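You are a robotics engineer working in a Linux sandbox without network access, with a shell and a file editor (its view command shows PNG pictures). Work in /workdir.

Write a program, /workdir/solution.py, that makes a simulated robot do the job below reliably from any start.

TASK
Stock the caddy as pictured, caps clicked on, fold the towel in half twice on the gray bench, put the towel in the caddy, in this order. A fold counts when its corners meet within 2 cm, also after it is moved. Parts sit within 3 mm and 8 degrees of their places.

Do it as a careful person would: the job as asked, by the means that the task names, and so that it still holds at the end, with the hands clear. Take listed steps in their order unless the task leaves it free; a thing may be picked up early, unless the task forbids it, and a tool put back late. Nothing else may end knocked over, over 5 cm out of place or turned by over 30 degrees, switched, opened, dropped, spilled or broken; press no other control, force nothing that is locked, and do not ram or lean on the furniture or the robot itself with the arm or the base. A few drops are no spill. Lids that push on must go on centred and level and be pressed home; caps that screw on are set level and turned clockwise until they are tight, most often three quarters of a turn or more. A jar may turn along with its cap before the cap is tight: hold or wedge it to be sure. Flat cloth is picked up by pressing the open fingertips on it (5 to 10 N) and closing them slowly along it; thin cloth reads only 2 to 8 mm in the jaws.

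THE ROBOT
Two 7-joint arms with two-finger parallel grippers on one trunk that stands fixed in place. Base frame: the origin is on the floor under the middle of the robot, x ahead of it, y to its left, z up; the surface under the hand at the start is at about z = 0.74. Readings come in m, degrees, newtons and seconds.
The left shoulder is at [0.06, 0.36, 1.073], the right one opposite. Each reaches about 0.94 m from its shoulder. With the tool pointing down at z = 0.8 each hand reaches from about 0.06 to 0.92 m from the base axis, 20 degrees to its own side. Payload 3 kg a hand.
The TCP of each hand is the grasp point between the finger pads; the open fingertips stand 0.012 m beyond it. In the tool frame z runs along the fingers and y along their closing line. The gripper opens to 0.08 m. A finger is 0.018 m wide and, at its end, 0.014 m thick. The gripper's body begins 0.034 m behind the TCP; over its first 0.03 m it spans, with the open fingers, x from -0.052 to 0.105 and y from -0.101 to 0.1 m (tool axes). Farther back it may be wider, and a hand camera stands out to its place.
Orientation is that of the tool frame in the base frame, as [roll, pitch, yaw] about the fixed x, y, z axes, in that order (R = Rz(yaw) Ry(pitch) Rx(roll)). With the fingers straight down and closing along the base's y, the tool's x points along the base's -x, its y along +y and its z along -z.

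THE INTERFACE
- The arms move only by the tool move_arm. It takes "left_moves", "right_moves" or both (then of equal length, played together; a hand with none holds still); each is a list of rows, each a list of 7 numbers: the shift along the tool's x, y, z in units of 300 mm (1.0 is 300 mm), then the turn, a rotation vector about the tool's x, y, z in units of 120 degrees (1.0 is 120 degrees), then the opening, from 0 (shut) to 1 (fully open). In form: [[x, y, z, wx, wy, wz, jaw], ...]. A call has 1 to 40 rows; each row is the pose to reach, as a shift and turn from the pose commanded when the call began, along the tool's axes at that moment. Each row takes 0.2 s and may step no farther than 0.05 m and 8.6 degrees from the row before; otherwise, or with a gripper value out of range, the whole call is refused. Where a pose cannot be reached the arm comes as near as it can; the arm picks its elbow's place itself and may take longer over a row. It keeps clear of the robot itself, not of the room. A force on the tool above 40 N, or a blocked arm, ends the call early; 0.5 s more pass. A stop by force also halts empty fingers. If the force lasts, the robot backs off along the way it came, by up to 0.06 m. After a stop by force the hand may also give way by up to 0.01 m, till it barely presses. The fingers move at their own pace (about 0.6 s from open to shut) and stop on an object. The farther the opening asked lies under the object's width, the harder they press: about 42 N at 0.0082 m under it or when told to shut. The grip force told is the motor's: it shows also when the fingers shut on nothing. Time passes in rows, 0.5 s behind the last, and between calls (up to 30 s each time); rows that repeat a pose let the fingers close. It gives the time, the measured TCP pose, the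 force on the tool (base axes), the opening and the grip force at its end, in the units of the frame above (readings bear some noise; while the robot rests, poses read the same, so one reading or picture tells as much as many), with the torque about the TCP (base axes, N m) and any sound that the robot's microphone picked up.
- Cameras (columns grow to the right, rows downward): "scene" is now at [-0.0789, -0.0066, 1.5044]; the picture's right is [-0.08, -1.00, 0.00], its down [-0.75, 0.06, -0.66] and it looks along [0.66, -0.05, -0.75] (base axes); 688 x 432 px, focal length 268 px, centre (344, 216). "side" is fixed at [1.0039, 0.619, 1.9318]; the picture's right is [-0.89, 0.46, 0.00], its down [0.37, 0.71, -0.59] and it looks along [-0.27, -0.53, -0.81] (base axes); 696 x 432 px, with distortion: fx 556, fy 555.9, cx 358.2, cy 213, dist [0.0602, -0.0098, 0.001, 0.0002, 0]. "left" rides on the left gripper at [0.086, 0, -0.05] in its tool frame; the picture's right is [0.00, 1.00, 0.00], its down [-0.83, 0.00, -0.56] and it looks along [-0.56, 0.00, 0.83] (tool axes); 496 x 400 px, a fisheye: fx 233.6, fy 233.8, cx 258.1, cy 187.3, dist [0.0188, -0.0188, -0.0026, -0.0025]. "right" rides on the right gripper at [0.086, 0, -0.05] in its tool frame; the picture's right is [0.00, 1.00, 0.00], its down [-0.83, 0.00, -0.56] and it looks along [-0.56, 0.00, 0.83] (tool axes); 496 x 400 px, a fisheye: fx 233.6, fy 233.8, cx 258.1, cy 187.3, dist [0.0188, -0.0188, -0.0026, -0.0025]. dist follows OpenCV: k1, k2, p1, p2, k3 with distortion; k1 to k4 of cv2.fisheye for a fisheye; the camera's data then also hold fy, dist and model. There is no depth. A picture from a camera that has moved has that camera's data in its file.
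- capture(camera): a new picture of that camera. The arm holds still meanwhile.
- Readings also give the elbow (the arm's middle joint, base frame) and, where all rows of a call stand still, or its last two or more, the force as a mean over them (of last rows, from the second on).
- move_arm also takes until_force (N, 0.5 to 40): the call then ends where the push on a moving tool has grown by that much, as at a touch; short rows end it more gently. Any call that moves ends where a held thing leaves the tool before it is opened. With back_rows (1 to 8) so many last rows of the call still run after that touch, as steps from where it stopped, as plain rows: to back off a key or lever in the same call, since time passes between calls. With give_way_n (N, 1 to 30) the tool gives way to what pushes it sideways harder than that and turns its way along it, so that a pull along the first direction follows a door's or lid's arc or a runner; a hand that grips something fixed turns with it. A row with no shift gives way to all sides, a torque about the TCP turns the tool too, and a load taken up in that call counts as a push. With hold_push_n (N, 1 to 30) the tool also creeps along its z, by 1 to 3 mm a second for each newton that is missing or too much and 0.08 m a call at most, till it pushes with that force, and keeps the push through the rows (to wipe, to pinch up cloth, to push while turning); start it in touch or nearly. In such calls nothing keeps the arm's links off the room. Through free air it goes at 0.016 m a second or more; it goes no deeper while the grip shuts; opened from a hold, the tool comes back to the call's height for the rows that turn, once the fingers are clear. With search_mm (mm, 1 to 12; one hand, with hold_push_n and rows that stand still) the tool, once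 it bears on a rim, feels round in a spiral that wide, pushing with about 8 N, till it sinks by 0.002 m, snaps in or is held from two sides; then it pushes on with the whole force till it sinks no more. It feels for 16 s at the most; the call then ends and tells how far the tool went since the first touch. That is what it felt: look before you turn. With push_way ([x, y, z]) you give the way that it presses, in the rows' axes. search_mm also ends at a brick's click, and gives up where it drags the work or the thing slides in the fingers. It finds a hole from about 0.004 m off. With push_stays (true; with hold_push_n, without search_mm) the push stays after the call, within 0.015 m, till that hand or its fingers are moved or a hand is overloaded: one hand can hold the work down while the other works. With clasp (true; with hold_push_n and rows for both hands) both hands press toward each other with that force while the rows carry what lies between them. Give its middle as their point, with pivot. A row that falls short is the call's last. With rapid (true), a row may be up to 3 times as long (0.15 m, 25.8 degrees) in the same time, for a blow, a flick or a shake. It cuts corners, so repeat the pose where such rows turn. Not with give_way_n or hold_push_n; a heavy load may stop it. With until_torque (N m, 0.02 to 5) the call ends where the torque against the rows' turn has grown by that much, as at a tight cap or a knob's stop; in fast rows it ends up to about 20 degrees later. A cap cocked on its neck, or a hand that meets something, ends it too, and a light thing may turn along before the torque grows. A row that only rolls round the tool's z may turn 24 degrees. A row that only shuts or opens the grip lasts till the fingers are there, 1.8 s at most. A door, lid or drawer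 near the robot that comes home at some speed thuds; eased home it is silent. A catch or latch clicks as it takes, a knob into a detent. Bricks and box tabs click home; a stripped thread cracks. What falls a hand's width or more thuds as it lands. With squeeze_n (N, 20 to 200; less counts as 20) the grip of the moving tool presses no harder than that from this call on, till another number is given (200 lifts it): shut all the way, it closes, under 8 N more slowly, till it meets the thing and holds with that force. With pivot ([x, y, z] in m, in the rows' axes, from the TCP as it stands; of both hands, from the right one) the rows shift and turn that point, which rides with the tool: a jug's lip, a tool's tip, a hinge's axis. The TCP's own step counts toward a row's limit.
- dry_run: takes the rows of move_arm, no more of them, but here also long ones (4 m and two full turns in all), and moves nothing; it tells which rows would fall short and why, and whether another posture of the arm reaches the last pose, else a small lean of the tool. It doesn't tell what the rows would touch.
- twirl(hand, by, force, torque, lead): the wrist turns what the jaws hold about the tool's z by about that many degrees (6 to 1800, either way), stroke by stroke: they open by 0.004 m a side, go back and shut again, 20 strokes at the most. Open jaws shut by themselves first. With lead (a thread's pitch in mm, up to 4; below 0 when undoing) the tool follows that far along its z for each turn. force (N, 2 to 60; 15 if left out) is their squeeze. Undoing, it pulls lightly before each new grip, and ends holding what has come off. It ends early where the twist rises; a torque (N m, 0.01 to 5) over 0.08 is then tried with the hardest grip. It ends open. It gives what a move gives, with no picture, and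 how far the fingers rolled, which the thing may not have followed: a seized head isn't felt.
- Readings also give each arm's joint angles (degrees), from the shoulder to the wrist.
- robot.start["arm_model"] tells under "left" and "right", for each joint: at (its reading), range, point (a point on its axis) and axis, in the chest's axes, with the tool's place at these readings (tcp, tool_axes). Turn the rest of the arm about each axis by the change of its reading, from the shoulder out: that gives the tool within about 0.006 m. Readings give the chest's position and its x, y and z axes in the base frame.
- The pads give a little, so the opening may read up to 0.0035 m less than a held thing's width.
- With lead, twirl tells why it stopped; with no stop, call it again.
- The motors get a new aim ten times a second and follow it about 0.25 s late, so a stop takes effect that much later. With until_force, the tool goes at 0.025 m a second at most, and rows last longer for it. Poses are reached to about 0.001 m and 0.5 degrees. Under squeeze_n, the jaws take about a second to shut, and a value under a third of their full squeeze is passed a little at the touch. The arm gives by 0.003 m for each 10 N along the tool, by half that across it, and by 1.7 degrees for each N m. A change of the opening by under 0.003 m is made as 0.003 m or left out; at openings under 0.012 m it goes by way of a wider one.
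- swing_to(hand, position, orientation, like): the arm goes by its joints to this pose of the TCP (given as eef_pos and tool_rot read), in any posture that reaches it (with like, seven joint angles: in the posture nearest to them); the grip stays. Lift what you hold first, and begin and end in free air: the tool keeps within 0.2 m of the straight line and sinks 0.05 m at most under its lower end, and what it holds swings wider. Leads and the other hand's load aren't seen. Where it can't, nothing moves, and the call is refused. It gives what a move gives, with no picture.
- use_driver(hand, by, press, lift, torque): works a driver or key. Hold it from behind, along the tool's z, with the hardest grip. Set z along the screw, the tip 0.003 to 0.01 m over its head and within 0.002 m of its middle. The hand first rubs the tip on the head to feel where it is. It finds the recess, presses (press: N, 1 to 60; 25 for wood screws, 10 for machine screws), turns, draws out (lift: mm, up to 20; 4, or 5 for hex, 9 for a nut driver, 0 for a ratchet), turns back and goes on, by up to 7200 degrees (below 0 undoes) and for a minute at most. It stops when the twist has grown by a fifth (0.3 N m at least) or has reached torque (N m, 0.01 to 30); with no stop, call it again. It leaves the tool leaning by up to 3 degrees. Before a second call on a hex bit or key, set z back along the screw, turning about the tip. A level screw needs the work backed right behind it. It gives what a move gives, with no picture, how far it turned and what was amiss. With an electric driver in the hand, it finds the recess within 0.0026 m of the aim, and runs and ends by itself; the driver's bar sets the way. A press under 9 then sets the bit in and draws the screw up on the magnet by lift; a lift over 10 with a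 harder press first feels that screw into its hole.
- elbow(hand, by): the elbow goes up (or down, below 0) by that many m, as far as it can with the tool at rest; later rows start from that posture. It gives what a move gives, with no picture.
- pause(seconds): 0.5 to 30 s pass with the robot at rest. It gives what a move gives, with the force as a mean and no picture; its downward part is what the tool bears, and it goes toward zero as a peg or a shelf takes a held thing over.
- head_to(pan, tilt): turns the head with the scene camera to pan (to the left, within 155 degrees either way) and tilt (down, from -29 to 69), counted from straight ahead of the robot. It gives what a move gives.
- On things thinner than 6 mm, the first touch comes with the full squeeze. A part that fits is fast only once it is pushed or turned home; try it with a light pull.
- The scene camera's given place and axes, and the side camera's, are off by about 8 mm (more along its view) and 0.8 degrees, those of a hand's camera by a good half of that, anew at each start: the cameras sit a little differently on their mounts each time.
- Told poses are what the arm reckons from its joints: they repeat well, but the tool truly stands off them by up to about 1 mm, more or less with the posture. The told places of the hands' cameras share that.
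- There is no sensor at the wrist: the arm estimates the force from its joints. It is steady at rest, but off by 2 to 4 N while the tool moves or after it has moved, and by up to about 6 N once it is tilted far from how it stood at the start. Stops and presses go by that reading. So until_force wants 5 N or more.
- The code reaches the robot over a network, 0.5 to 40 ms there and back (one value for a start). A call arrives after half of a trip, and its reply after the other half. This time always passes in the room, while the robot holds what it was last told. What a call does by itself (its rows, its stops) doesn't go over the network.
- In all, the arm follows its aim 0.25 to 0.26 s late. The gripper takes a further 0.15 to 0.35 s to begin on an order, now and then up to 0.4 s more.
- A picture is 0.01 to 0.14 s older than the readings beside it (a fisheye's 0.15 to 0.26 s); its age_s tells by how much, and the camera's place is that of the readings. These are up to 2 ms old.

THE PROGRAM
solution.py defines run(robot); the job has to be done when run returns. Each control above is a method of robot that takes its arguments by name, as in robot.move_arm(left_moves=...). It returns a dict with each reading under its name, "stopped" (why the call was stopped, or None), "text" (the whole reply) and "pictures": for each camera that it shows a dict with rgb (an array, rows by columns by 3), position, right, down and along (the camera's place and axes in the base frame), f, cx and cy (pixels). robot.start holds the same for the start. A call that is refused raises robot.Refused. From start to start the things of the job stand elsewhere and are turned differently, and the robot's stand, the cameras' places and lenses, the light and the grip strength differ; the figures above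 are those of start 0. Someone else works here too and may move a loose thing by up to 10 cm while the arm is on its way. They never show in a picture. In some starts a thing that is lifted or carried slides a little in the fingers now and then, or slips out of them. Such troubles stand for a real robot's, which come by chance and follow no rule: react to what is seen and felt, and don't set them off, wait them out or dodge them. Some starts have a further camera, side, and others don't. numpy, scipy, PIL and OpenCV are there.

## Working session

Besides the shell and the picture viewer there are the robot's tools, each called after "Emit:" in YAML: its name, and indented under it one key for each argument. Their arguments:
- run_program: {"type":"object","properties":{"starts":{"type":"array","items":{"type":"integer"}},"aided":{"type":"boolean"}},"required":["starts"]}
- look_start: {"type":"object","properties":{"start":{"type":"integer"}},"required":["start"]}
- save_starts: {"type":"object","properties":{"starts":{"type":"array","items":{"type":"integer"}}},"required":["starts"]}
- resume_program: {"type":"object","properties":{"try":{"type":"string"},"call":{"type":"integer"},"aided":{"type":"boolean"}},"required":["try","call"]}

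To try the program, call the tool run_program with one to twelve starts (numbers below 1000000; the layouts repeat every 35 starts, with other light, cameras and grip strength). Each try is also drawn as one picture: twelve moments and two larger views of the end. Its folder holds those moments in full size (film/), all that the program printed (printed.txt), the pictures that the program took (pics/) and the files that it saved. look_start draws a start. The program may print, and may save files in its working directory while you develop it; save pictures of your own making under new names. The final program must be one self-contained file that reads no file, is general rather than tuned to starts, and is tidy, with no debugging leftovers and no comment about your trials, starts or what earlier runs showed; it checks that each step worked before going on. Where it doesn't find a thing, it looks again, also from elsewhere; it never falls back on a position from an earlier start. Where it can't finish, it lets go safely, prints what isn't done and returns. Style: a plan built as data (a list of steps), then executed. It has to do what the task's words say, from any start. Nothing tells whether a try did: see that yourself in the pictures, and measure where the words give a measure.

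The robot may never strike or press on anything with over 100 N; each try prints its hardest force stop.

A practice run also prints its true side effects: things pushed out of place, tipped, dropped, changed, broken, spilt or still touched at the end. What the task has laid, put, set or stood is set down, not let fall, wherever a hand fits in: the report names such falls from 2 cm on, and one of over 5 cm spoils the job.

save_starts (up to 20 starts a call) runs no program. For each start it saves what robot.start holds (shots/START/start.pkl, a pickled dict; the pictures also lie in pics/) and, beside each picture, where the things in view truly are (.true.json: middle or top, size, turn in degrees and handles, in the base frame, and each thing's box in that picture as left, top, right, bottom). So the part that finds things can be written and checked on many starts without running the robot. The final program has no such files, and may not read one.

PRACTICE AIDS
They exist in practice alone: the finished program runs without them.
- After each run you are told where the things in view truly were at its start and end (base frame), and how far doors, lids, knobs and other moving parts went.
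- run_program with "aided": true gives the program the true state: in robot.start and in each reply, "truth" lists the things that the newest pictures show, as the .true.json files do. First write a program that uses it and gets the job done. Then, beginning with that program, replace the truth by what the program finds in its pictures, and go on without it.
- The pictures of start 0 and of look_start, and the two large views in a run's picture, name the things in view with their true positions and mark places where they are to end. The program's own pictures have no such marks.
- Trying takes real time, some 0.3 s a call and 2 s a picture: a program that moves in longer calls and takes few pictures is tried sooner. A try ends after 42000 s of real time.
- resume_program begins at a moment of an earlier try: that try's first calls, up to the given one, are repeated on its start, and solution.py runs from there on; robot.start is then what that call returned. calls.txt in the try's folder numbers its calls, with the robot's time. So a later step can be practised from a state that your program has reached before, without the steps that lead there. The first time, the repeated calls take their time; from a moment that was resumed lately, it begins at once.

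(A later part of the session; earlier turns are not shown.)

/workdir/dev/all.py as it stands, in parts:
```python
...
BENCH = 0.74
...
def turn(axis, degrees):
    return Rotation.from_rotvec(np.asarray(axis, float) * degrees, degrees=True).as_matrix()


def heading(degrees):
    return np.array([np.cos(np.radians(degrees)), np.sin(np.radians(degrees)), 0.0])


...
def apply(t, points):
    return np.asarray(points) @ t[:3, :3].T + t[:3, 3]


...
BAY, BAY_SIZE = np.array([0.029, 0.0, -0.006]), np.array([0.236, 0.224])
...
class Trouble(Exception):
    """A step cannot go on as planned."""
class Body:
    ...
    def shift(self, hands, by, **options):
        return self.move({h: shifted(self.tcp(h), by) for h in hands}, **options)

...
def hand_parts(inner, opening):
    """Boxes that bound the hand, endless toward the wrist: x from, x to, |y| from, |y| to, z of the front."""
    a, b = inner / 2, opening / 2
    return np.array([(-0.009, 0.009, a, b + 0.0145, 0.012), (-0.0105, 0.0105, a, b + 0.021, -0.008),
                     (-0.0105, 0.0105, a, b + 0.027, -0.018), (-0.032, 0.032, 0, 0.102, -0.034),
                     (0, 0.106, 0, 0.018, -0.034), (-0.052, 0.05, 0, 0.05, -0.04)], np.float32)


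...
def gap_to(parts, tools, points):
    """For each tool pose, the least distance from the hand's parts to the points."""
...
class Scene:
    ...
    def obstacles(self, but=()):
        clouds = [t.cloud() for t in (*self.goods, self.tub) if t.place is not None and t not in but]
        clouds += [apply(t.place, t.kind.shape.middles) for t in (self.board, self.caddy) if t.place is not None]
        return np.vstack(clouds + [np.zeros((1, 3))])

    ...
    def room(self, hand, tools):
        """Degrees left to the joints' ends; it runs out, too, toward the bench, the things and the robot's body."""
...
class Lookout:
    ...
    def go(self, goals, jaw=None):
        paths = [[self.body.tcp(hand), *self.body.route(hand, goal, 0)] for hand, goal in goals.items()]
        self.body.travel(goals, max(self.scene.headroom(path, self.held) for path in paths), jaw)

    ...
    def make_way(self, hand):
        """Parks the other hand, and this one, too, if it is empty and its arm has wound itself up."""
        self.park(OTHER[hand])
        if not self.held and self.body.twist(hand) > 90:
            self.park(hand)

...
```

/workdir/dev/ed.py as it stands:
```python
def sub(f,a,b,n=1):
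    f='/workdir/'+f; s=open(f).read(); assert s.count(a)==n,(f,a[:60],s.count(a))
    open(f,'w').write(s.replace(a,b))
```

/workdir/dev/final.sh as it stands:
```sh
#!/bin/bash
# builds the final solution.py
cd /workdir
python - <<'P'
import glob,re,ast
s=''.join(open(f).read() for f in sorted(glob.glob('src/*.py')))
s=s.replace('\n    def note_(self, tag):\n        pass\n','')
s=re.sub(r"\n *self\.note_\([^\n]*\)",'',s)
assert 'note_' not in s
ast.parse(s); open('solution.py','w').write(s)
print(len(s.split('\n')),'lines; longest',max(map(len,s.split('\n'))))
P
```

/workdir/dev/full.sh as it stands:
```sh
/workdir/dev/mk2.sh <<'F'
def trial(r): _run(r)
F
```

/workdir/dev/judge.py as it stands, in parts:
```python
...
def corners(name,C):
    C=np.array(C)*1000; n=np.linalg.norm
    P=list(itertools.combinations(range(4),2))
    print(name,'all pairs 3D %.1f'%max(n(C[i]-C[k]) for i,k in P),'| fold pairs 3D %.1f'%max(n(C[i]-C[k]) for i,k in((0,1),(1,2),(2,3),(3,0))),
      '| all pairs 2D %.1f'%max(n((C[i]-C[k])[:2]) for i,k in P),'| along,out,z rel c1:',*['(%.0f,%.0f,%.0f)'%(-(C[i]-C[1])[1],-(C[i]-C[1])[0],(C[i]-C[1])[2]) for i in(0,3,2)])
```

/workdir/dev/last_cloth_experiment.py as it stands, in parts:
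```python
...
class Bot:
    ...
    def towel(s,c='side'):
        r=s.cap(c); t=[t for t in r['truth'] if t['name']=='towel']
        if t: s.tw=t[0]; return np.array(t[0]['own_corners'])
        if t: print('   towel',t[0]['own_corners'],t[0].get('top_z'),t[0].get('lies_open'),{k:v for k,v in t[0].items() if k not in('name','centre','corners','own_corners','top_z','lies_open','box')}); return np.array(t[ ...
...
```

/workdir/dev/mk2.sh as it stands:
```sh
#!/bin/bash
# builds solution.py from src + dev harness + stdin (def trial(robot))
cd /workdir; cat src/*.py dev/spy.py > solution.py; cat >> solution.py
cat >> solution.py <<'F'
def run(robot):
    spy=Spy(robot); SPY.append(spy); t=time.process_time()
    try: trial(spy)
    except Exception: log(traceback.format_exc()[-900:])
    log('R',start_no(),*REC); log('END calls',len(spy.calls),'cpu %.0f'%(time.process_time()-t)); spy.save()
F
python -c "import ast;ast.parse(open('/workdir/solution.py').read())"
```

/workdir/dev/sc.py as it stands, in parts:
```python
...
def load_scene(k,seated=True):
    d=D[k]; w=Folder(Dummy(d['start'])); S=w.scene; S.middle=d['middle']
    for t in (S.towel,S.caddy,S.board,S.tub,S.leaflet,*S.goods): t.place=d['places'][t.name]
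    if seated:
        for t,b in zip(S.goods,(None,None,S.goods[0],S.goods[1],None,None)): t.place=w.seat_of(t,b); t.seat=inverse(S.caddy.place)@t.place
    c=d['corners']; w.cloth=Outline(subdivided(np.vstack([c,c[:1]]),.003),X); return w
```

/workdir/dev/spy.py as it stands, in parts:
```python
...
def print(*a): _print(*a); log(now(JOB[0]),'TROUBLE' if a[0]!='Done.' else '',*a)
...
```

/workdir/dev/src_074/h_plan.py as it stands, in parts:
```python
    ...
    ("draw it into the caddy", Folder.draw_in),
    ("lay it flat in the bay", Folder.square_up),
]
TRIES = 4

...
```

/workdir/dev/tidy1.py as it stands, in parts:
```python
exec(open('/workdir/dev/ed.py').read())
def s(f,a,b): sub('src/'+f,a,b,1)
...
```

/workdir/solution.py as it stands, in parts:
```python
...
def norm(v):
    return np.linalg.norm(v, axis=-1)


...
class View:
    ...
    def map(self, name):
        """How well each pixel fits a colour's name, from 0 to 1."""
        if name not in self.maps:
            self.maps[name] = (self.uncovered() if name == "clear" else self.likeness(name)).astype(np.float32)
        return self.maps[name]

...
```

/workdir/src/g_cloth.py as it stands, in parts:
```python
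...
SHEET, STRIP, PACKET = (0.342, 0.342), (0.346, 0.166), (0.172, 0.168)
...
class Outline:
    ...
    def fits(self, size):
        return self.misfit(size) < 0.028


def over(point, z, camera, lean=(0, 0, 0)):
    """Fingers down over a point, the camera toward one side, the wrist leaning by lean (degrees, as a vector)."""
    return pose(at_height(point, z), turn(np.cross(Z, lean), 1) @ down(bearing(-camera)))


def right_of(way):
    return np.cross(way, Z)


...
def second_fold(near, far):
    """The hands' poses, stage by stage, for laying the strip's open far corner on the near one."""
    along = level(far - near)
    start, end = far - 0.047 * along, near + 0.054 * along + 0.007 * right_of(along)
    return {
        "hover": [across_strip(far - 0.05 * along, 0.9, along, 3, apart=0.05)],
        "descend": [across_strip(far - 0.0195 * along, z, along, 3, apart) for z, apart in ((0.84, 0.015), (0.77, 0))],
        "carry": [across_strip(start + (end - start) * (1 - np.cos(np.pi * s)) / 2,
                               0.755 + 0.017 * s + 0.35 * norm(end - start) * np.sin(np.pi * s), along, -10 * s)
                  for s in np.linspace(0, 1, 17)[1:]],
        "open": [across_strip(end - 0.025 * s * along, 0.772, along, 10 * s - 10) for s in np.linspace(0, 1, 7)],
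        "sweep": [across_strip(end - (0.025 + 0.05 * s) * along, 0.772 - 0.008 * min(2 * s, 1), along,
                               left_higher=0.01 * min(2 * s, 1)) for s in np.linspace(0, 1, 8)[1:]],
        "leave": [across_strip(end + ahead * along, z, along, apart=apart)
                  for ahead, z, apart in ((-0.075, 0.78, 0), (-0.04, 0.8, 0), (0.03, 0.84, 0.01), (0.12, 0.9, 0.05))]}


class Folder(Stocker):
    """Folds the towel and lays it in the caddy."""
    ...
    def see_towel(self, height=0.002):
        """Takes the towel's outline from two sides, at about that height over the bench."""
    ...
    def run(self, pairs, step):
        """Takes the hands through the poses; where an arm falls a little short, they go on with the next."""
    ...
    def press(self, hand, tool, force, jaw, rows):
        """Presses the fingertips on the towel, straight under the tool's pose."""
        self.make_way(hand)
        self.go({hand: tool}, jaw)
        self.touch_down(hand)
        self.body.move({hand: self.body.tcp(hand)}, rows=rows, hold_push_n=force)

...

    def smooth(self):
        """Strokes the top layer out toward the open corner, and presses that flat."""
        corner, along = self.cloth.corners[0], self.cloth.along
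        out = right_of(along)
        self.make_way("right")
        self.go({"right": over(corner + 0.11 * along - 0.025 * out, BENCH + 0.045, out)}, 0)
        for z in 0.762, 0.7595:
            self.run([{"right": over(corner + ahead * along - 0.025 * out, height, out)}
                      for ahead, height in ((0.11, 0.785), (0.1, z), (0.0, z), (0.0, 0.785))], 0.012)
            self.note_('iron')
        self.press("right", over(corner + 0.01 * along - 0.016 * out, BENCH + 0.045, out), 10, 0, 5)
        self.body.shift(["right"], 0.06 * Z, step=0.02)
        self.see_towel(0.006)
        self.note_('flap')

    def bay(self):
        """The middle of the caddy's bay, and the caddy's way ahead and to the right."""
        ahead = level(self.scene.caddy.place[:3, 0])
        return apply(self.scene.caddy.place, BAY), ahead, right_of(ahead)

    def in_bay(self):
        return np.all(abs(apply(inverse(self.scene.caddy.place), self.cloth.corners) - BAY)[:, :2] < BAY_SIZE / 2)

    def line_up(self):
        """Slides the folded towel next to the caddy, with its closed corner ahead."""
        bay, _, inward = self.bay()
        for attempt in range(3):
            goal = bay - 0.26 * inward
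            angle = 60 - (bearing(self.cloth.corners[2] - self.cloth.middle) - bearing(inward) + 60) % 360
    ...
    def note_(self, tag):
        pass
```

```bash
cd /workdir && cp -r src dev/src_075 && python - <<'E'
exec(open('/workdir/dev/ed.py').read())
s=open('src/g_cloth.py').read()
a=s.index('    def smooth(self):'); b=s.index('    def bay(self):')
s=s[:a]+'''    def smooth(self):
        """Strokes the top layer out toward the open corner and presses that flat, as near the edge as the hand fits."""
        scene, corner, along = self.scene, self.cloth.corners[0], self.cloth.along
        out, floor = right_of(along), self.bay()[0][2] if self.in_bay() else BENCH

        def at(ahead, inset, height, yaw):
            return over(corner + ahead * along - inset * out, floor + height, turn(Z, yaw) @ out)

        for inset, yaw in itertools.product((0.016, 0.02, 0.025, 0.03), (0, 10, -10, 180, 170, 160, 150)):
            tools = np.array([at(ahead, max(inset, 0.025), 0.019, yaw) for ahead in (0, 0.05, 0.11)]
                             + [at(0.01, inset, 0.016, yaw)])
            gap = gap_to(hand_parts(0, 0)[3:], tools, scene.obstacles())
            if gap.min() > 0.01 and scene.room("right", tools)[0].min() > 8:
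                break
        else:
            return
        self.make_way("right")
        self.go({"right": at(0.11, max(inset, 0.025), 0.045, yaw)}, 0)
        for low in 0.022, 0.0195:
            self.run([{"right": at(ahead, max(inset, 0.025), height, yaw)}
                      for ahead, height in ((0.11, 0.045), (0.1, low), (0.0, low), (0.0, 0.045))], 0.012)
            self.note_('iron')
        self.press("right", at(0.01, inset, 0.045, yaw), 10, 0, 5)
        self.body.shift(["right"], 0.06 * Z, step=0.02)
        self.see_towel(floor + 0.006 - BENCH)
        self.note_('flap')

'''+s[b:]
open('src/g_cloth.py','w').write(s)
sub('src/h_plan.py','''    ("lay it flat in the bay", Folder.square_up),
''','''    ("lay it flat in the bay", Folder.square_up),
    ("stroke it flat there", Folder.smooth),
''',1)
E
cat > dev/t_bay.py <<'E'
exec(open('/workdir/dev/sc.py').read())
def pick(S,corner,along,floor):
    out=right_of(along)
    def at(ahead, inset, height, yaw): return over(corner + ahead * along - inset * out, floor + height, turn(Z, yaw) @ out)
    for inset, yaw in itertools.product((0.016, 0.02, 0.025, 0.03), (0, 10, -10, 180, 170, 160, 150)):
        tools = np.array([at(ahead, max(inset, 0.025), 0.019, yaw) for ahead in (0, 0.05, 0.11)] + [at(0.01, inset, 0.016, yaw)])
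        gap = gap_to(hand_parts(0, 0)[3:], tools, S.obstacles())
        if gap.min() > 0.01 and S.room("right", tools)[0].min() > 8: return '%.0f/%d'%(inset*1000,yaw)
    return None
for lay in range(35):
    S=load_scene(lay,True).scene
    bay=apply(S.caddy.place,BAY); r=[]
    for ang in (-96,-90,-84):
        along=heading(ang); r.append(pick(S,bay-0.084*along+0.084*right_of(along),along,.746))
    for ang in (-147,-135,-123):
        along=heading(ang); r.append(pick(S,bay+.26*Y-0.084*along+0.084*right_of(along),along,.74))
    print(lay,S.middle[:2].round(2),*r)
E
python dev/t_bay.py; grep -h "towel \[" runs/074_start1158/log.txt | tail -6
```

```text
0 [ 0.67 -0.12] 16/180 16/180 25/180 16/0 16/0 16/0
1 [ 0.52 -0.22] 16/180 20/170 30/160 16/0 16/0 16/0
2 [ 0.57 -0.17] 16/180 16/180 25/170 16/0 16/0 16/0
3 [ 0.67 -0.17] 16/180 16/180 25/170 16/0 16/0 16/0
4 [ 0.57 -0.22] 16/180 25/170 None 16/0 16/0 16/0
5 [ 0.57 -0.17] 16/180 16/180 25/170 16/0 16/0 16/0
6 [ 0.52 -0.22] 16/170 20/170 None 16/0 16/0 16/0
7 [ 0.62 -0.12] 16/180 16/180 25/180 16/0 16/0 16/0
8 [ 0.47 -0.17] 16/180 20/170 30/170 16/0 16/0 16/0
9 [ 0.57 -0.17] 16/180 16/180 25/170 16/0 16/0 16/0
10 [ 0.57 -0.17] 16/180 16/180 25/170 16/0 16/0 16/0
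11 [ 0.62 -0.12] 16/180 16/180 25/180 16/0 16/0 16/0
12 [ 0.52 -0.27] 16/170 25/160 30/160 16/0 16/0 16/0
13 [ 0.47 -0.12] 16/180 16/180 25/170 16/0 16/0 16/0
14 [ 0.57 -0.17] 16/180 16/180 25/170 16/0 16/0 16/0
15 [ 0.62 -0.12] 16/180 16/180 25/180 16/0 16/0 16/0
16 [ 0.52 -0.22] 16/170 20/170 None 16/0 16/0 16/0
17 [ 0.52 -0.12] 16/180 16/180 25/170 16/0 16/0 16/0
18 [ 0.47 -0.12] 16/180 16/180 25/170 16/0 16/0 16/0
19 [ 0.57 -0.22] 16/180 20/170 None 16/0 16/0 16/0
20 [ 0.57 -0.07] 16/180 16/180 25/180 16/0 16/0 16/0
21 [ 0.52 -0.07] 16/180 16/180 25/180 16/0 16/0 16/0
22 [ 0.47 -0.27] 16/170 25/160 None 16/0 16/0 16/0
23 [ 0.57 -0.27] 16/170 20/170 None 16/0 16/0 16/0
24 [ 0.52 -0.27] 16/170 25/160 None 16/0 16/0 16/0
25 [ 0.57 -0.27] 16/170 20/170 30/160 16/0 16/0 16/0
26 [ 0.57 -0.22] 16/180 20/170 None 16/0 16/0 16/0
27 [ 0.57 -0.22] 16/180 25/170 None 16/0 16/0 16/0
28 [ 0.47 -0.17] 16/180 20/170 30/170 16/0 16/0 16/0
29 [ 0.67 -0.07] 16/180 16/180 25/180 16/0 16/0 16/0
30 [ 0.52 -0.07] 16/180 16/180 25/180 16/0 16/0 16/0
31 [ 0.52 -0.22] 16/170 20/170 None 16/0 16/0 16/0
32 [ 0.47 -0.22] 16/170 20/170 None 16/0 16/0 16/0
33 [ 0.47 -0.07] 16/180 16/180 25/180 16/0 16/0 16/0
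34 [ 0.67 -0.17] 16/180 16/180 25/170 16/0 16/0 16/0
#333 t601   towel [349.8, 165.4, 347.0, 167.5] misfit 13 dir 15 1,2 -2,2
#357 t654   towel [162.8, 174.9, 164.8, 172.6] misfit 9 dir 15 -1,-2
#374 t694   towel [162.3, 176.1, 166.4, 174.8] misfit 10 dir -136 -1,2
#387 t728   towel [164.4, 176.2, 166.0, 173.3] misfit 8 dir -136 -0,1
#402 t765   towel [168.3, 178.5, 156.3, 165.0] misfit 16 dir -129 6,15
#413 t788   towel [165.0, 178.6, 156.7, 164.2] misfit 15 dir -91 -2,-2
```

```bash
cd /workdir && python - <<'E'
exec(open('/workdir/dev/ed.py').read())
sub('src/g_cloth.py','''        for inset, yaw in itertools.product((0.016, 0.02, 0.025, 0.03), (0, 10, -10, 180, 170, 160, 150)):
            tools = np.array([at(ahead, max(inset, 0.025), 0.019, yaw) for ahead in (0, 0.05, 0.11)]
                             + [at(0.01, inset, 0.016, yaw)])
''','''        for inset, yaw in itertools.product(np.arange(0.016, 0.045, 0.0045), (0, 10, -10, 180, 170, 160, 150)):
            line = max(inset, 0.025)
            tools = np.array([at(0.01, inset, 0.016, yaw)] + [at(ahead, line, 0.019, yaw) for ahead in (0, 0.05, 0.11)])
''',1)
sub('src/g_cloth.py','at(0.11, max(inset, 0.025), 0.045, yaw)','at(0.11, line, 0.045, yaw)',1)
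sub('src/g_cloth.py','at(ahead, max(inset, 0.025), height, yaw)','at(ahead, line, height, yaw)',1)
sub('src/g_cloth.py','''        self.see_towel(floor + 0.006 - BENCH)
        self.note_('flap')
''','''        packet = self.see_towel(floor + 0.006 - BENCH)
        self.note_('flap')
        if not packet.fits(PACKET):
            raise Trouble("the towel is rumpled")
''',1)
sub('src/g_cloth.py','''        else:
            return
        self.make_way("right")''','''        else:
            return print("The hand has no room to stroke the towel.")
        self.make_way("right")''',1)
sub('src/g_cloth.py','near + 0.054 * along + 0.007 * right_of(along)','near + 0.056 * along + 0.007 * right_of(along)',1)
E
bash dev/full.sh; cat dev/cl.sh
```

```text
#!/bin/bash
for t in "$@"; do grep -h "^R " /workdir/runs/$t*/log.txt | sed 's/ iron\[[^]]*\]//g; s/ slid\[[^]]*\]//g; s/ grip w[0-9.]* in w[0-9.]*//; s/ rel\[[^]]*\]//; s/ swept\[[^]]*\]//; s/\.0\b//g; s/, /,/g; s/ open\[[^]]*\]//; s/mid\[\(b[-0-9,]*\) [^]]*\]/\1/; s/held\[\(b[-0-9,]*\) [^]]*\]/\1/;s/pinch//' | cut -c1-230; done
```

Emit:
run_program:
  starts: [1192,1194,1197,1173,1177,1179,1186,1190]
  aided: true

```text
start 1192: the program ran to its end; ended at 662 s after 374 calls; force stops 0; side effects: none; picture: runs/076_start1192/film.png
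truly, at the start (base frame, m): polish bottle middle [0.542, 0.203, 0.795], turned 128.0 degrees; cleaner bottle middle [0.465, 0.093, 0.795], turned -19.0 degrees; red buffing block middle [0.437, 0.203, 0.782], turned 6.0 degrees; blue buffing block middle [0.639, 0.206, 0.782], turned -40.0 degrees; black bottle cap middle [0.411, 0.057, 0.748], turned -31.0 degrees; black bottle cap middle [0.638, 0.056, 0.748], turned -152.0 degrees; towel middle [0.567, -0.17, 0.741], its own corners [[0.393, 0.009, 0.741], [0.392, -0.333, 0.741], [0.733, -0.343, 0.741], [0.734, 0.001, 0.741]], 100% lying open; gray bench top [0.747, -0.17, 0.74], turned 90.0 degrees; caddy top [0.581, -0.5, 0.746], turned -90.0 degrees; care goods board middle [0.527, 0.15, 0.746], turned -90.0 degrees; caddy middle [0.552, -0.5, 0.752], turned -90.0 degrees; towel tub middle [0.809, 0.333, 0.77], turned -80.0 degrees; care kit leaflet middle [0.895, -0.254, 0.873], turned -83.0 degrees
truly, at the end (base frame, m): polish bottle middle [0.43, -0.412, 0.789], turned -90.0 degrees; cleaner bottle middle [0.43, -0.47, 0.789], turned -90.0 degrees; red buffing block middle [0.429, -0.529, 0.776], turned -90.0 degrees; blue buffing block middle [0.43, -0.587, 0.776], turned -90.0 degrees; black bottle cap middle [0.43, -0.47, 0.83], turned -61.0 degrees; black bottle cap middle [0.43, -0.412, 0.83], turned 156.0 degrees; towel middle [0.578, -0.5, 0.75], its own corners [[0.499, -0.42, 0.756], [0.496, -0.416, 0.747], [0.5, -0.413, 0.748], [0.512, -0.416, 0.752]], 28% lying open; gray bench top [0.747, -0.17, 0.74], turned 90.0 degrees; caddy top [0.581, -0.499, 0.746], turned -90.0 degrees; caddy middle [0.552, -0.499, 0.752], turned -90.0 degrees; care kit leaflet middle [0.895, -0.254, 0.873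], turned -83.0 degrees
Done.

start 1194: the program ran to its end; ended at 615 s after 331 calls; force stops 0; side effects: none; picture: runs/076_start1194/film.png
truly, at the start (base frame, m): polish bottle middle [0.477, 0.108, 0.795], turned -7.0 degrees; cleaner bottle middle [0.641, 0.073, 0.795], turned -121.0 degrees; red buffing block middle [0.501, 0.03, 0.782], turned 31.0 degrees; blue buffing block middle [0.66, 0.195, 0.77], turned -91.0 degrees; black bottle cap middle [0.448, 0.194, 0.748], turned -67.0 degrees; black bottle cap middle [0.394, 0.192, 0.748], turned -125.0 degrees; towel middle [0.567, -0.22, 0.741], its own corners [[0.393, -0.041, 0.741], [0.392, -0.383, 0.741], [0.733, -0.393, 0.741], [0.734, -0.049, 0.741]], 100% lying open; gray bench top [0.747, -0.22, 0.74], turned 90.0 degrees; caddy top [0.581, -0.55, 0.746], turned -90.0 degrees; care goods board middle [0.527, 0.1, 0.746], turned -90.0 degrees; caddy middle [0.552, -0.55, 0.752], turned -90.0 degrees
truly, at the end (base frame, m): polish bottle middle [0.43, -0.461, 0.789], turned -90.0 degrees; cleaner bottle middle [0.429, -0.52, 0.789], turned -90.0 degrees; red buffing block middle [0.43, -0.58, 0.776], turned 89.0 degrees; blue buffing block middle [0.43, -0.638, 0.776], turned -90.0 degrees; black bottle cap middle [0.429, -0.52, 0.83], turned -137.0 degrees; black bottle cap middle [0.43, -0.461, 0.83], turned 139.0 degrees; towel middle [0.579, -0.552, 0.751], its own corners [[0.502, -0.472, 0.759], [0.499, -0.466, 0.747], [0.502, -0.462, 0.748], [0.509, -0.469, 0.75]], 27% lying open; gray bench top [0.747, -0.22, 0.74], turned 90.0 degrees; caddy top [0.581, -0.55, 0.746], turned -90.0 degrees; caddy middle [0.552, -0.55, 0.752], turned -90.0 degrees
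Done.

start 1197: the program ran to its end; ended at 735 s after 404 calls; force stops 0; side effects: none; picture: runs/076_start1197/film.png
truly, at the start (base frame, m): polish bottle middle [0.765, 0.229, 0.758], turned -84.0 degrees; cleaner bottle middle [0.506, 0.042, 0.759], turned -174.0 degrees; red buffing block middle [0.547, 0.279, 0.782], turned -12.0 degrees; blue buffing block middle [0.692, 0.15, 0.782], turned 30.0 degrees; black bottle cap middle [0.529, 0.202, 0.76], turned 133.0 degrees; black bottle cap middle [0.478, 0.325, 0.748], turned 108.0 degrees; towel middle [0.617, -0.12, 0.741], its own corners [[0.443, 0.059, 0.741], [0.442, -0.283, 0.741], [0.783, -0.293, 0.741], [0.784, 0.051, 0.741]], 100% lying open; gray bench top [0.797, -0.12, 0.74], turned 90.0 degrees; caddy top [0.631, -0.45, 0.746], turned -90.0 degrees; care goods board middle [0.583, 0.205, 0.746], turned -84.0 degrees; towel tub middle [0.792, 0.415, 0.77], turned -90.0 degrees; caddy middle [0.602, -0.45, 0.752], turned -90.0 degrees
truly, at the end (base frame, m): polish bottle middle [0.479, -0.363, 0.789], turned -89.0 degrees; cleaner bottle middle [0.48, -0.421, 0.789], turned -89.0 degrees; red buffing block middle [0.48, -0.48, 0.776], turned 90.0 degrees; blue buffing block middle [0.48, -0.539, 0.776], turned 90.0 degrees; black bottle cap middle [0.479, -0.363, 0.83], turned 105.0 degrees; black bottle cap middle [0.48, -0.421, 0.83], turned 172.0 degrees; towel middle [0.632, -0.454, 0.751], its own corners [[0.55, -0.381, 0.759], [0.551, -0.379, 0.747], [0.55, -0.371, 0.749], [0.551, -0.37, 0.751]], 28% lying open; gray bench top [0.797, -0.12, 0.74], turned 90.0 degrees; caddy top [0.631, -0.45, 0.746], turned -90.0 degrees; caddy middle [0.602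, -0.45, 0.752], turned -90.0 degrees
Done.

start 1173: the program ran to its end; ended at 1030 s after 571 calls; force stops 0; side effects: none; picture: runs/076_start1173/film.png
truly, at the start (base frame, m): polish bottle middle [0.623, 0.256, 0.758], turned -90.0 degrees; cleaner bottle middle [0.372, 0.037, 0.759], turned -179.0 degrees; red buffing block middle [0.459, 0.216, 0.782], turned 16.0 degrees; blue buffing block middle [0.432, 0.277, 0.782], turned 131.0 degrees; black bottle cap middle [0.291, 0.211, 0.753], turned 88.0 degrees; black bottle cap middle [0.505, 0.168, 0.76], turned 138.0 degrees; towel middle [0.467, -0.121, 0.741], its own corners [[0.293, 0.059, 0.741], [0.292, -0.283, 0.741], [0.633, -0.293, 0.741], [0.634, 0.05, 0.741]], 100% lying open; gray bench top [0.647, -0.12, 0.74], turned 90.0 degrees; caddy top [0.481, -0.45, 0.746], turned -90.0 degrees; caddy middle [0.452, -0.45, 0.752], turned -90.0 degrees; care goods board middle [0.427, 0.2, 0.746], turned -90.0 degrees; care kit leaflet middle [0.834, -0.195, 0.873], turned -97.0 degrees; towel tub middle [0.653, 0.407, 0.77], turned -87.0 degrees
truly, at the end (base frame, m): polish bottle middle [0.329, -0.361, 0.789], turned -91.0 degrees; cleaner bottle middle [0.329, -0.42, 0.789], turned -90.0 degrees; red buffing block middle [0.329, -0.48, 0.776], turned -90.0 degrees; blue buffing block middle [0.329, -0.539, 0.776], turned 89.0 degrees; black bottle cap middle [0.329, -0.42, 0.83], turned -86.0 degrees; black bottle cap middle [0.329, -0.361, 0.83], turned -3.0 degrees; towel middle [0.481, -0.451, 0.751], its own corners [[0.398, -0.376, 0.757], [0.403, -0.369, 0.747], [0.405, -0.363, 0.748], [0.407, -0.368, 0.751]], 27% lying open; gray bench top [0.647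, -0.12, 0.74], turned 90.0 degrees; caddy top [0.481, -0.45, 0.746], turned -90.0 degrees; caddy middle [0.452, -0.45, 0.752], turned -90.0 degrees; towel tub middle [0.653, 0.407, 0.77], turned -87.0 degrees; care goods board middle [0.427, 0.2, 0.746], turned -90.0 degrees
stock the polish bottle: the polish bottle is not in the grip
cap the cleaner bottle: the second cap is not in the grip
Done.

start 1177: the program ran to its end; ended at 687 s after 405 calls; force stops 0; side effects: none; picture: runs/076_start1177/film.png
truly, at the start (base frame, m): polish bottle middle [0.315, 0.101, 0.795], turned 27.0 degrees; cleaner bottle middle [0.509, 0.025, 0.795], turned -60.0 degrees; red buffing block middle [0.319, -0.018, 0.782], turned -61.0 degrees; blue buffing block middle [0.407, -0.075, 0.753], turned 34.0 degrees; black bottle cap middle [0.431, -0.032, 0.748], turned -163.0 degrees; black bottle cap middle [0.453, 0.016, 0.76], turned -100.0 degrees; towel middle [0.467, -0.27, 0.741], its own corners [[0.295, -0.09, 0.741], [0.292, -0.433, 0.741], [0.633, -0.443, 0.741], [0.634, -0.099, 0.741]], 100% lying open; gray bench top [0.647, -0.27, 0.74], turned 90.0 degrees; caddy top [0.481, -0.6, 0.746], turned -90.0 degrees; caddy middle [0.452, -0.6, 0.752], turned -90.0 degrees; care goods board middle [0.393, 0.058, 0.746], turned -84.0 degrees; towel tub middle [0.669, 0.213, 0.77], turned -99.0 degrees; care kit leaflet middle [0.841, -0.276, 0.873], turned -82.0 degrees
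truly, at the end (base frame, m): polish bottle middle [0.329, -0.512, 0.789], turned -90.0 degrees; cleaner bottle middle [0.33, -0.571, 0.789], turned -90.0 degrees; red buffing block middle [0.33, -0.631, 0.776], turned -90.0 degrees; blue buffing block middle [0.329, -0.688, 0.776], turned -90.0 degrees; black bottle cap middle [0.33, -0.571, 0.83], turned 59.0 degrees; black bottle cap middle [0.329, -0.512, 0.83], turned 121.0 degrees; towel middle [0.483, -0.604, 0.751], its own corners [[0.405, -0.531, 0.758], [0.399, -0.526, 0.747], [0.399, -0.518, 0.749], [0.414, -0.519, 0.751]], 27% lying open; gray bench top [0.647, -0.27, 0.74], turned 90.0 degrees; caddy top [0.481, -0.6, 0.746], turned -90.0 degrees; caddy middle [0.452, -0.6, 0.752], turned -90.0 degrees
fold it in half again: the hands fall short
Done.

start 1179: the program ran to its end; ended at 787 s after 423 calls; force stops 0; side effects: none; picture: runs/076_start1179/film.png
truly, at the start (base frame, m): polish bottle middle [0.501, -0.102, 0.759], turned 171.0 degrees; cleaner bottle middle [0.419, -0.019, 0.795], turned 136.0 degrees; red buffing block middle [0.524, 0.066, 0.782], turned -49.0 degrees; blue buffing block middle [0.399, 0.046, 0.782], turned -11.0 degrees; black bottle cap middle [0.613, 0.083, 0.753], turned -94.0 degrees; black bottle cap middle [0.345, -0.024, 0.754], turned 49.0 degrees; towel middle [0.517, -0.27, 0.741], its own corners [[0.343, -0.091, 0.741], [0.342, -0.433, 0.741], [0.683, -0.443, 0.741], [0.684, -0.099, 0.741]], 100% lying open; gray bench top [0.697, -0.27, 0.74], turned 90.0 degrees; caddy top [0.531, -0.6, 0.746], turned -90.0 degrees; caddy middle [0.502, -0.6, 0.752], turned -90.0 degrees; care goods board middle [0.477, 0.05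, 0.746], turned -90.0 degrees
truly, at the end (base frame, m): polish bottle middle [0.381, -0.511, 0.789], turned -90.0 degrees; cleaner bottle middle [0.381, -0.57, 0.789], turned -90.0 degrees; red buffing block middle [0.379, -0.63, 0.776], turned -90.0 degrees; blue buffing block middle [0.38, -0.687, 0.776], turned -90.0 degrees; black bottle cap middle [0.381, -0.511, 0.83], turned 159.0 degrees; black bottle cap middle [0.381, -0.57, 0.83], turned -144.0 degrees; towel middle [0.529, -0.602, 0.751], its own corners [[0.446, -0.53, 0.759], [0.448, -0.526, 0.747], [0.45, -0.519, 0.748], [0.45, -0.519, 0.751]], 27% lying open; gray bench top [0.697, -0.27, 0.74], turned 90.0 degrees; caddy top [0.532, -0.6, 0.746], turned -90.0 degrees; caddy middle [0.503, -0.6, 0.752], turned -90.0 degrees
Done.

start 1186: the program ran to its end; ended at 714 s after 390 calls; force stops 0; side effects: none; picture: runs/076_start1186/film.png
truly, at the start (base frame, m): polish bottle middle [0.561, 0.162, 0.795], turned 77.0 degrees; cleaner bottle middle [0.659, 0.056, 0.758], turned 90.0 degrees; red buffing block middle [0.367, 0.042, 0.782], turned -5.0 degrees; blue buffing block middle [0.481, 0.033, 0.782], turned 56.0 degrees; black bottle cap middle [0.429, 0.106, 0.76], turned 62.0 degrees; black bottle cap middle [0.611, 0.13, 0.748], turned 163.0 degrees; towel middle [0.517, -0.22, 0.741], its own corners [[0.343, -0.041, 0.741], [0.342, -0.383, 0.741], [0.683, -0.393, 0.741], [0.684, -0.049, 0.741]], 100% lying open; gray bench top [0.697, -0.22, 0.74], turned 90.0 degrees; caddy top [0.531, -0.55, 0.746], turned -90.0 degrees; care goods board middle [0.477, 0.1, 0.746], turned -90.0 degrees; caddy middle [0.502, -0.55, 0.752], turned -90.0 degrees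; towel tub middle [0.553, 0.277, 0.77], turned -88.0 degrees
truly, at the end (base frame, m): polish bottle middle [0.379, -0.463, 0.789], turned -92.0 degrees; cleaner bottle middle [0.379, -0.519, 0.789], turned -90.0 degrees; red buffing block middle [0.379, -0.58, 0.776], turned -90.0 degrees; blue buffing block middle [0.379, -0.639, 0.776], turned 90.0 degrees; black bottle cap middle [0.379, -0.463, 0.83], turned 6.0 degrees; black bottle cap middle [0.379, -0.519, 0.83], turned 100.0 degrees; towel middle [0.531, -0.551, 0.751], its own corners [[0.452, -0.468, 0.757], [0.449, -0.47, 0.747], [0.45, -0.465, 0.748], [0.467, -0.467, 0.752]], 27% lying open; gray bench top [0.697, -0.22, 0.74], turned 90.0 degrees; caddy top [0.531, -0.55, 0.746], turned -90.0 degrees; caddy middle [0.502, -0.55, 0.752], turned -90.0 degrees; towel tub middle [0.553, 0.277, 0.77], turned -88.0 degrees; care kit leaflet middle [0.874, -0.349, 0.873], turned -91.0 degrees
Done.

start 1190: the program ran to its end; ended at 753 s after 410 calls; force stops 0; side effects: none; picture: runs/076_start1190/film.png
truly, at the start (base frame, m): polish bottle middle [0.801, 0.242, 0.758], turned -72.0 degrees; cleaner bottle middle [0.61, 0.131, 0.795], turned 74.0 degrees; red buffing block middle [0.546, 0.138, 0.782], turned -149.0 degrees; blue buffing block middle [0.618, 0.181, 0.782], turned 1.0 degrees; black bottle cap middle [0.671, 0.319, 0.748], turned -152.0 degrees; black bottle cap middle [0.509, 0.285, 0.76], turned 79.0 degrees; towel middle [0.667, -0.12, 0.741], its own corners [[0.493, 0.059, 0.741], [0.492, -0.283, 0.741], [0.833, -0.293, 0.741], [0.834, 0.051, 0.741]], 100% lying open; gray bench top [0.847, -0.12, 0.74], turned 90.0 degrees; caddy top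 [0.681, -0.45, 0.746], turned -90.0 degrees; care goods board middle [0.602, 0.206, 0.746], turned -98.0 degrees; caddy middle [0.652, -0.45, 0.752], turned -90.0 degrees; towel tub middle [0.761, 0.4, 0.77], turned -94.0 degrees
truly, at the end (base frame, m): polish bottle middle [0.53, -0.362, 0.789], turned -89.0 degrees; cleaner bottle middle [0.529, -0.419, 0.789], turned -90.0 degrees; red buffing block middle [0.528, -0.48, 0.776], turned -90.0 degrees; blue buffing block middle [0.53, -0.538, 0.776], turned 90.0 degrees; black bottle cap middle [0.529, -0.419, 0.83], turned 19.0 degrees; black bottle cap middle [0.53, -0.362, 0.83], turned 15.0 degrees; towel middle [0.682, -0.457, 0.751], its own corners [[0.596, -0.378, 0.76], [0.607, -0.384, 0.747], [0.608, -0.376, 0.748], [0.602, -0.369, 0.75]], 27% lying open; gray bench top [0.847, -0.12, 0.74], turned 90.0 degrees; caddy top [0.681, -0.45, 0.746], turned -90.0 degrees; caddy middle [0.652, -0.45, 0.752], turned -90.0 degrees; care kit leaflet middle [1.015, -0.225, 0.873], turned -90.0 degrees
Done.
```

```bash
cd /workdir && for d in runs/076_*; do grep '^R ' $d/log.txt | grep -o -E '^R [0-9]+|(f1|swept|flap|iron|END)\[[^]]*\]' | sed 's/b-\?[0-9]*,-\?[0-9]* //' | tr '\n' ' '; echo; done; grep -h -E "leant|TROUBLE" runs/076_*/log.txt | cut -c1-200
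```

```text
R 1173 f1[-7,0 -10,3] swept[10,12 -9,3 -9,3 z14,4 M25] iron[5,11 -10,3 -9,3 z13,4 M21] iron[-2,11 -10,3 -9,3 z10,4 M15] flap[-2,11 -10,3 -9,2 z10,4 M15] END[7,5 -1,-4 -6,-1 z10,4 M16] iron[7,5 -1,-4 -6,-1 z10,4 M16] iron[7,5 -1,-4 -6,-1 z10,4 M16] flap[7,5 -1,-4 -6,-2 z10,4 M17] 
R 1177 f1[-8,-1 -11,4] iron[-1,3 -10,-6 -10,4 z12,5 M15] iron[-5,3 -10,-8 -10,2 z11,5 M13] flap[-5,4 -10,-6 -10,4 z11,5 M13] END[5,-5 -6,-14 -7,-0 z12,4 M16] iron[5,-5 -6,-14 -7,-0 z12,4 M16] iron[5,-5 -6,-14 -7,-0 z12,4 M16] flap[5,-6 -7,-15 -8,-0 z11,4 M17] 
R 1179 f1[-8,-0 -10,6] swept[-1,9 -11,6 -10,7 z15,4 M18] iron[-2,8 -11,5 -10,6 z14,4 M16] iron[-5,9 -11,5 -10,6 z12,4 M16] flap[-5,9 -11,6 -11,5 z12,4 M16] END[4,2 -7,-2 -7,-2 z12,4 M16] iron[4,2 -7,-2 -7,-2 z12,4 M16] iron[4,2 -7,-2 -7,-2 z12,4 M16] flap[4,2 -7,-2 -7,-2 z12,4 M16] 
R 1186 f1[-10,-1 -11,1] swept[3,6 -13,-11 -11,2 z14,5 M25] iron[-2,5 -13,-11 -10,2 z12,5 M21] iron[-10,2 -12,-12 -10,2 z10,4 M17] flap[-10,2 -13,-11 -10,2 z10,4 M17] END[-1,-3 -3,-18 -4,-2 z9,5 M19] iron[-1,-3 -3,-18 -4,-2 z9,5 M19] iron[-1,-3 -3,-18 -4,-2 z9,5 M19] flap[-2,-3 -4,-18 -5,-1 z10,5 M19] 
R 1190 f1[-8,3 -9,6] swept[-2,10 -16,8 -10,6 z17,3 M20] iron[-3,9 -16,7 -10,6 z16,3 M19] iron[-9,10 -16,6 -10,5 z13,3 M19] flap[-9,11 -16,7 -9,5 z13,3 M19] END[-6,11 -15,5 -8,-1 z13,3 M18] iron[-6,11 -15,5 -8,-1 z13,3 M18] iron[-7,10 -15,5 -8,-1 z13,3 M18] flap[-6,11 -15,5 -8,-1 z13,3 M18] 
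R 1192 f1[-10,-3 -9,2] swept[-4,2 -10,-9 -10,1 z10,7 M15] iron[-6,2 -10,-8 -11,1 z9,6 M14] iron[-7,-1 -6,-11 -10,-3 z10,6 M14] flap[-6,2 -10,-8 -9,2 z10,6 M14] END[4,-4 -0,-16 -3,-4 z10,5 M17] iron[4,-4 -0,-16 -3,-4 z10,5 M17] iron[4,-4 -0,-16 -3,-4 z10,5 M17] flap[4,-3 -0,-16 -3,-4 z9,5 M17] 
R 1194 f1[-10,-3 -9,0] swept[1,1 -7,-1 -9,1 z15,3 M17] iron[-0,1 -7,-1 -9,1 z13,3 M15] iron[-1,2 -7,-1 -9,1 z13,3 M15] flap[-1,1 -7,-1 -9,1 z12,3 M13] END[6,-3 2,-10 -4,-3 z13,3 M16] iron[6,-3 2,-10 -4,-3 z12,3 M15] iron[6,-3 2,-10 -4,-3 z13,3 M16] flap[6,-3 3,-10 -4,-3 z12,3 M15] 
R 1197 f1[-8,2 -11,6] swept[0,9 -11,8 -9,6 z16,4 M18] iron[-1,9 -12,9 -10,5 z15,4 M18] iron[-4,9 -12,7 -10,5 z11,4 M15] flap[-3,10 -12,8 -10,6 z11,4 M15] END[4,0 -9,-1 -8,-0 z12,4 M16] iron[4,0 -9,-1 -8,-0 z12,4 M16] iron[2,0 -9,-1 -8,-0 z12,4 M14] flap[2,1 -9,-0 -8,1 z12,4 M14] 
#64 t105 TROUBLE stock the polish bottle: the polish bottle is not in the grip
#299 t528 TROUBLE cap the cleaner bottle: the second cap is not in the grip
#302 t494 TROUBLE fold it in half again: the hands fall short
```

```bash
cd /workdir && cat > dev/t_aim.py <<'E'
import glob,re,itertools,numpy as np
def parse(s):
    a=re.findall(r'-?\d+',s.split('[')[1]); a=list(map(float,a))
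    return np.array([[a[0],a[1],a[6]],[0,0,0],[a[4],a[5],1.5],[a[2],a[3],a[7]]])
bench,end=[],[]
for tag,corr in (('064',0),('065',0),('066',0),('067',0),('068',0),('074',0),('076',-2)):
    B=[];E=[]
    for f in sorted(glob.glob('runs/%s_*/log.txt'%tag)):
        src=open(f.replace('log.txt','solution.py')).read()
        aim=re.search(r'near \+ ([\d.]+) \* along \+ ([\d.]+) \* right_of',src)
        l=[x for x in open(f) if x.startswith('R ')]
        if not l or not aim: continue
        fl=re.findall(r'flap\[[^]]*\]',l[0]); en=re.findall(r'END\[[^]]*\]',l[0])
        if not(fl and en): continue
        sh=np.outer([1,0,0,1],[54-1000*float(aim[1]),7-1000*float(aim[2]),0])
        B.append(parse(fl[0])+sh); E.append(parse(en[0])+sh)
    if B: print(tag,len(B),aim[0],'bench c0',np.mean(B,0)[0].round(1),'c3',np.mean(B,0)[3].round(1),'end c0',np.mean(E,0)[0].round(1),'c3',np.mean(E,0)[3].round(1),'c2',np.mean(E,0)[2].round(1))
    bench+=B; end+=E
raw="""(-0,3,16) (-9,-6,4) (-8,-0,2)
(8,-4,11) (2,-9,4) (-3,-1,2)
(7,2,12) (-5,-1,4) (-8,-3,1)
(4,1,12) (-9,-1,3) (-9,-2,1)
(8,4,17) (-2,-3,4) (-5,-0,2)
(4,3,13) (-1,-3,4) (-6,-2,1)
(3,-3,11) (-1,-13,5) (-4,-1,2)
(6,1,15) (-7,-4,5) (-9,-2,1)
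(6,-0,13) (1,-3,3) (-5,-2,1)
(-7,7,11) (-12,-2,4) (-8,-1,2)
(-7,-6,11) (-11,-5,4) (-7,-2,1)
(3,3,12) (-2,-4,4) (-5,-2,1)"""
for l in raw.split('\n'):
    a=np.array(list(map(float,re.findall(r'-?\d+',l)))).reshape(3,3); end.append(np.array([a[0],[0,0,0],a[2],a[1]]))
bench,end=np.array(bench),np.array(end); print(len(bench),len(end))
rng=np.random.default_rng(0)
def M(C): return np.max([np.linalg.norm(C[:,i]-C[:,k],axis=-1) for i,k in itertools.combinations(range(4),2)],0)
def sim(D):
    F=D.reshape(len(D),-1); return rng.multivariate_normal(F.mean(0),np.cov(F.T),20000).reshape(-1,4,3)
SB,SE=sim(bench),sim(end)
for do in (-2,0,2):
    print('out',do,' | '.join('%d: b%.0f%% e%.0f%%'%(da,*[100*np.mean(M(S+np.outer([1,0,0,1],[da,do,0]))>20) for S in (SB,SE)]) for da in (-4,-3,-2,-1,0,1,2,3)))
E
python dev/t_aim.py
```

```text
068 11 near + 0.054 * along + 0.007 * right_of bench c0 [-5.5  5.8 11.9] c3 [-11.8   1.7   3.9] end c0 [ 2.5 -0.9 12.5] c3 [-4.4 -5.8  3.9] c2 [-5.7 -2.4  1.5]
074 12 near + 0.054 * along + 0.007 * right_of bench c0 [-7.6  5.9 11.8] c3 [-13.9   2.8   4.3] end c0 [ 2.2 -0.9 12.5] c3 [-7.3 -4.7  4.5] c2 [-6.9 -1.7  1.5]
076 8 near + 0.056 * along + 0.007 * right_of bench c0 [-7.1  6.2 11.1] c3 [-13.1  -0.2   4.1] end c0 [ 0.9  0.4 11.4] c3 [-6.9 -7.5  4. ] c2 [-5.9 -1.6  1.5]
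31 43
out -2 -4: b30% e10% | -3: b21% e9% | -2: b13% e8% | -1: b8% e8% | 0: b5% e9% | 1: b3% e12% | 2: b2% e15% | 3: b1% e20%
out 0 -4: b33% e8% | -3: b23% e7% | -2: b16% e7% | -1: b10% e7% | 0: b7% e9% | 1: b5% e11% | 2: b3% e15% | 3: b3% e19%
out 2 -4: b39% e8% | -3: b30% e7% | -2: b22% e7% | -1: b16% e8% | 0: b12% e10% | 1: b9% e13% | 2: b7% e16% | 3: b6% e21%
```

```bash
cd /workdir && cp dev/src_075/*.py src/ && dev/final.sh && cmp solution.py runs/075_start1196/solution.py && echo same; head -3 runs/075_start1196/calls.txt | cut -c1-250; grep -n -i -E "stop|force" runs/075_start1196/calls.txt | grep -v -E "changed by as much" | cut -c1-260 | head -20
```

```text
2062 lines; longest 120
same
1 0.1 s capture
2 2.5 s move_arm
3 3.5 s pause
```

```bash
cd /workdir && for s in 1197 1198 1199 1200; do echo == $s; grep -n -i -E "left the|slip|thud|leaves" runs/075_start$s/calls.txt | cut -c1-220; done; ls runs/075_start1197/pics | head -5
```

```text
== 1197
== 1198
== 1199
== 1200
000_left.json
000_left.png
000_right.json
000_right.png
000_scene.json
```

```bash
cd /workdir && bash dev/full.sh
```

```text
(no output)
```

Emit:
run_program:
  starts: [1196,1199]
  aided: true

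```text
start 1196: the program ran to its end; ended at 791 s after 446 calls; force stops 0; side effects: none; picture: runs/077_start1196/film.png
truly, at the start (base frame, m): polish bottle middle [0.532, 0.162, 0.795], turned 10.0 degrees; cleaner bottle middle [0.602, 0.245, 0.758], turned -10.0 degrees; red buffing block middle [0.353, 0.044, 0.782], turned 90.0 degrees; blue buffing block middle [0.445, 0.093, 0.782], turned 37.0 degrees; black bottle cap middle [0.368, 0.193, 0.753], turned -4.0 degrees; black bottle cap middle [0.366, 0.103, 0.76], turned 134.0 degrees; towel middle [0.517, -0.22, 0.741], its own corners [[0.343, -0.041, 0.741], [0.342, -0.383, 0.741], [0.683, -0.393, 0.741], [0.684, -0.049, 0.741]], 100% lying open; gray bench top [0.697, -0.22, 0.74], turned 90.0 degrees; caddy top [0.531, -0.55, 0.746], turned -90.0 degrees; caddy middle [0.502, -0.55, 0.752], turned -90.0 degrees; care goods board middle [0.471, 0.101, 0.746], turned -90.0 degrees; care kit leaflet middle [0.86, -0.181, 0.873], turned -108.0 degrees; towel tub middle [0.765, 0.282, 0.77], turned -92.0 degrees
truly, at the end (base frame, m): polish bottle middle [0.38, -0.462, 0.789], turned -90.0 degrees; cleaner bottle middle [0.379, -0.521, 0.789], turned -91.0 degrees; red buffing block middle [0.379, -0.58, 0.776], turned 90.0 degrees; blue buffing block middle [0.379, -0.638, 0.776], turned 90.0 degrees; black bottle cap middle [0.379, -0.521, 0.83], turned 52.0 degrees; black bottle cap middle [0.38, -0.462, 0.83], turned 31.0 degrees; towel middle [0.53, -0.55, 0.751], its own corners [[0.455, -0.468, 0.758], [0.449, -0.468, 0.747], [0.452, -0.464, 0.748], [0.459, -0.464, 0.751]], 27% lying open; gray bench top [0.697, -0.22, 0.74], turned 90.0 degrees; caddy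 top [0.531, -0.55, 0.746], turned -90.0 degrees; caddy middle [0.502, -0.55, 0.752], turned -90.0 degrees
cap the cleaner bottle: the second cap is not in the grip
Done.

start 1199: the program ran to its end; ended at 780 s after 435 calls; force stops 0; side effects: none; picture: runs/077_start1199/film.png
truly, at the start (base frame, m): polish bottle middle [0.606, -0.011, 0.759], turned -1.0 degrees; cleaner bottle middle [0.711, 0.123, 0.758], turned -91.0 degrees; red buffing block middle [0.507, 0.228, 0.782], turned -15.0 degrees; blue buffing block middle [0.506, 0.13, 0.782], turned 61.0 degrees; black bottle cap middle [0.408, 0.203, 0.76], turned -133.0 degrees; black bottle cap middle [0.463, 0.026, 0.748], turned 7.0 degrees; towel middle [0.567, -0.17, 0.741], its own corners [[0.393, 0.009, 0.741], [0.392, -0.333, 0.741], [0.733, -0.343, 0.741], [0.734, 0.001, 0.741]], 100% lying open; gray bench top [0.747, -0.17, 0.74], turned 90.0 degrees; caddy top [0.581, -0.5, 0.746], turned -90.0 degrees; care goods board middle [0.527, 0.15, 0.746], turned -90.0 degrees; towel tub middle [0.723, 0.331, 0.77], turned -84.0 degrees; caddy middle [0.552, -0.5, 0.752], turned -90.0 degrees; care kit leaflet middle [0.901, -0.127, 0.873], turned -83.0 degrees
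truly, at the end (base frame, m): polish bottle middle [0.43, -0.412, 0.789], turned -90.0 degrees; cleaner bottle middle [0.43, -0.47, 0.789], turned -89.0 degrees; red buffing block middle [0.429, -0.53, 0.776], turned -90.0 degrees; blue buffing block middle [0.429, -0.588, 0.776], turned 90.0 degrees; black bottle cap middle [0.43, -0.412, 0.83], turned -142.0 degrees; black bottle cap middle [0.43, -0.47, 0.83], turned -145.0 degrees; towel middle [0.58, -0.5, 0.751], its own corners [[0.501, -0.424, 0.764], [0.501, -0.419, 0.747], [0.502, -0.417, 0.748], [0.505, -0.415, 0.752]], 26% lying open; gray bench top [0.747, -0.17, 0.74], turned 90.0 degrees; caddy top [0.581, -0.5, 0.746], turned -90.0 degrees; caddy middle [0.552, -0.5, 0.752], turned -90.0 degrees
stock the cleaner bottle: the cleaner bottle is not in the grip
Done.
```

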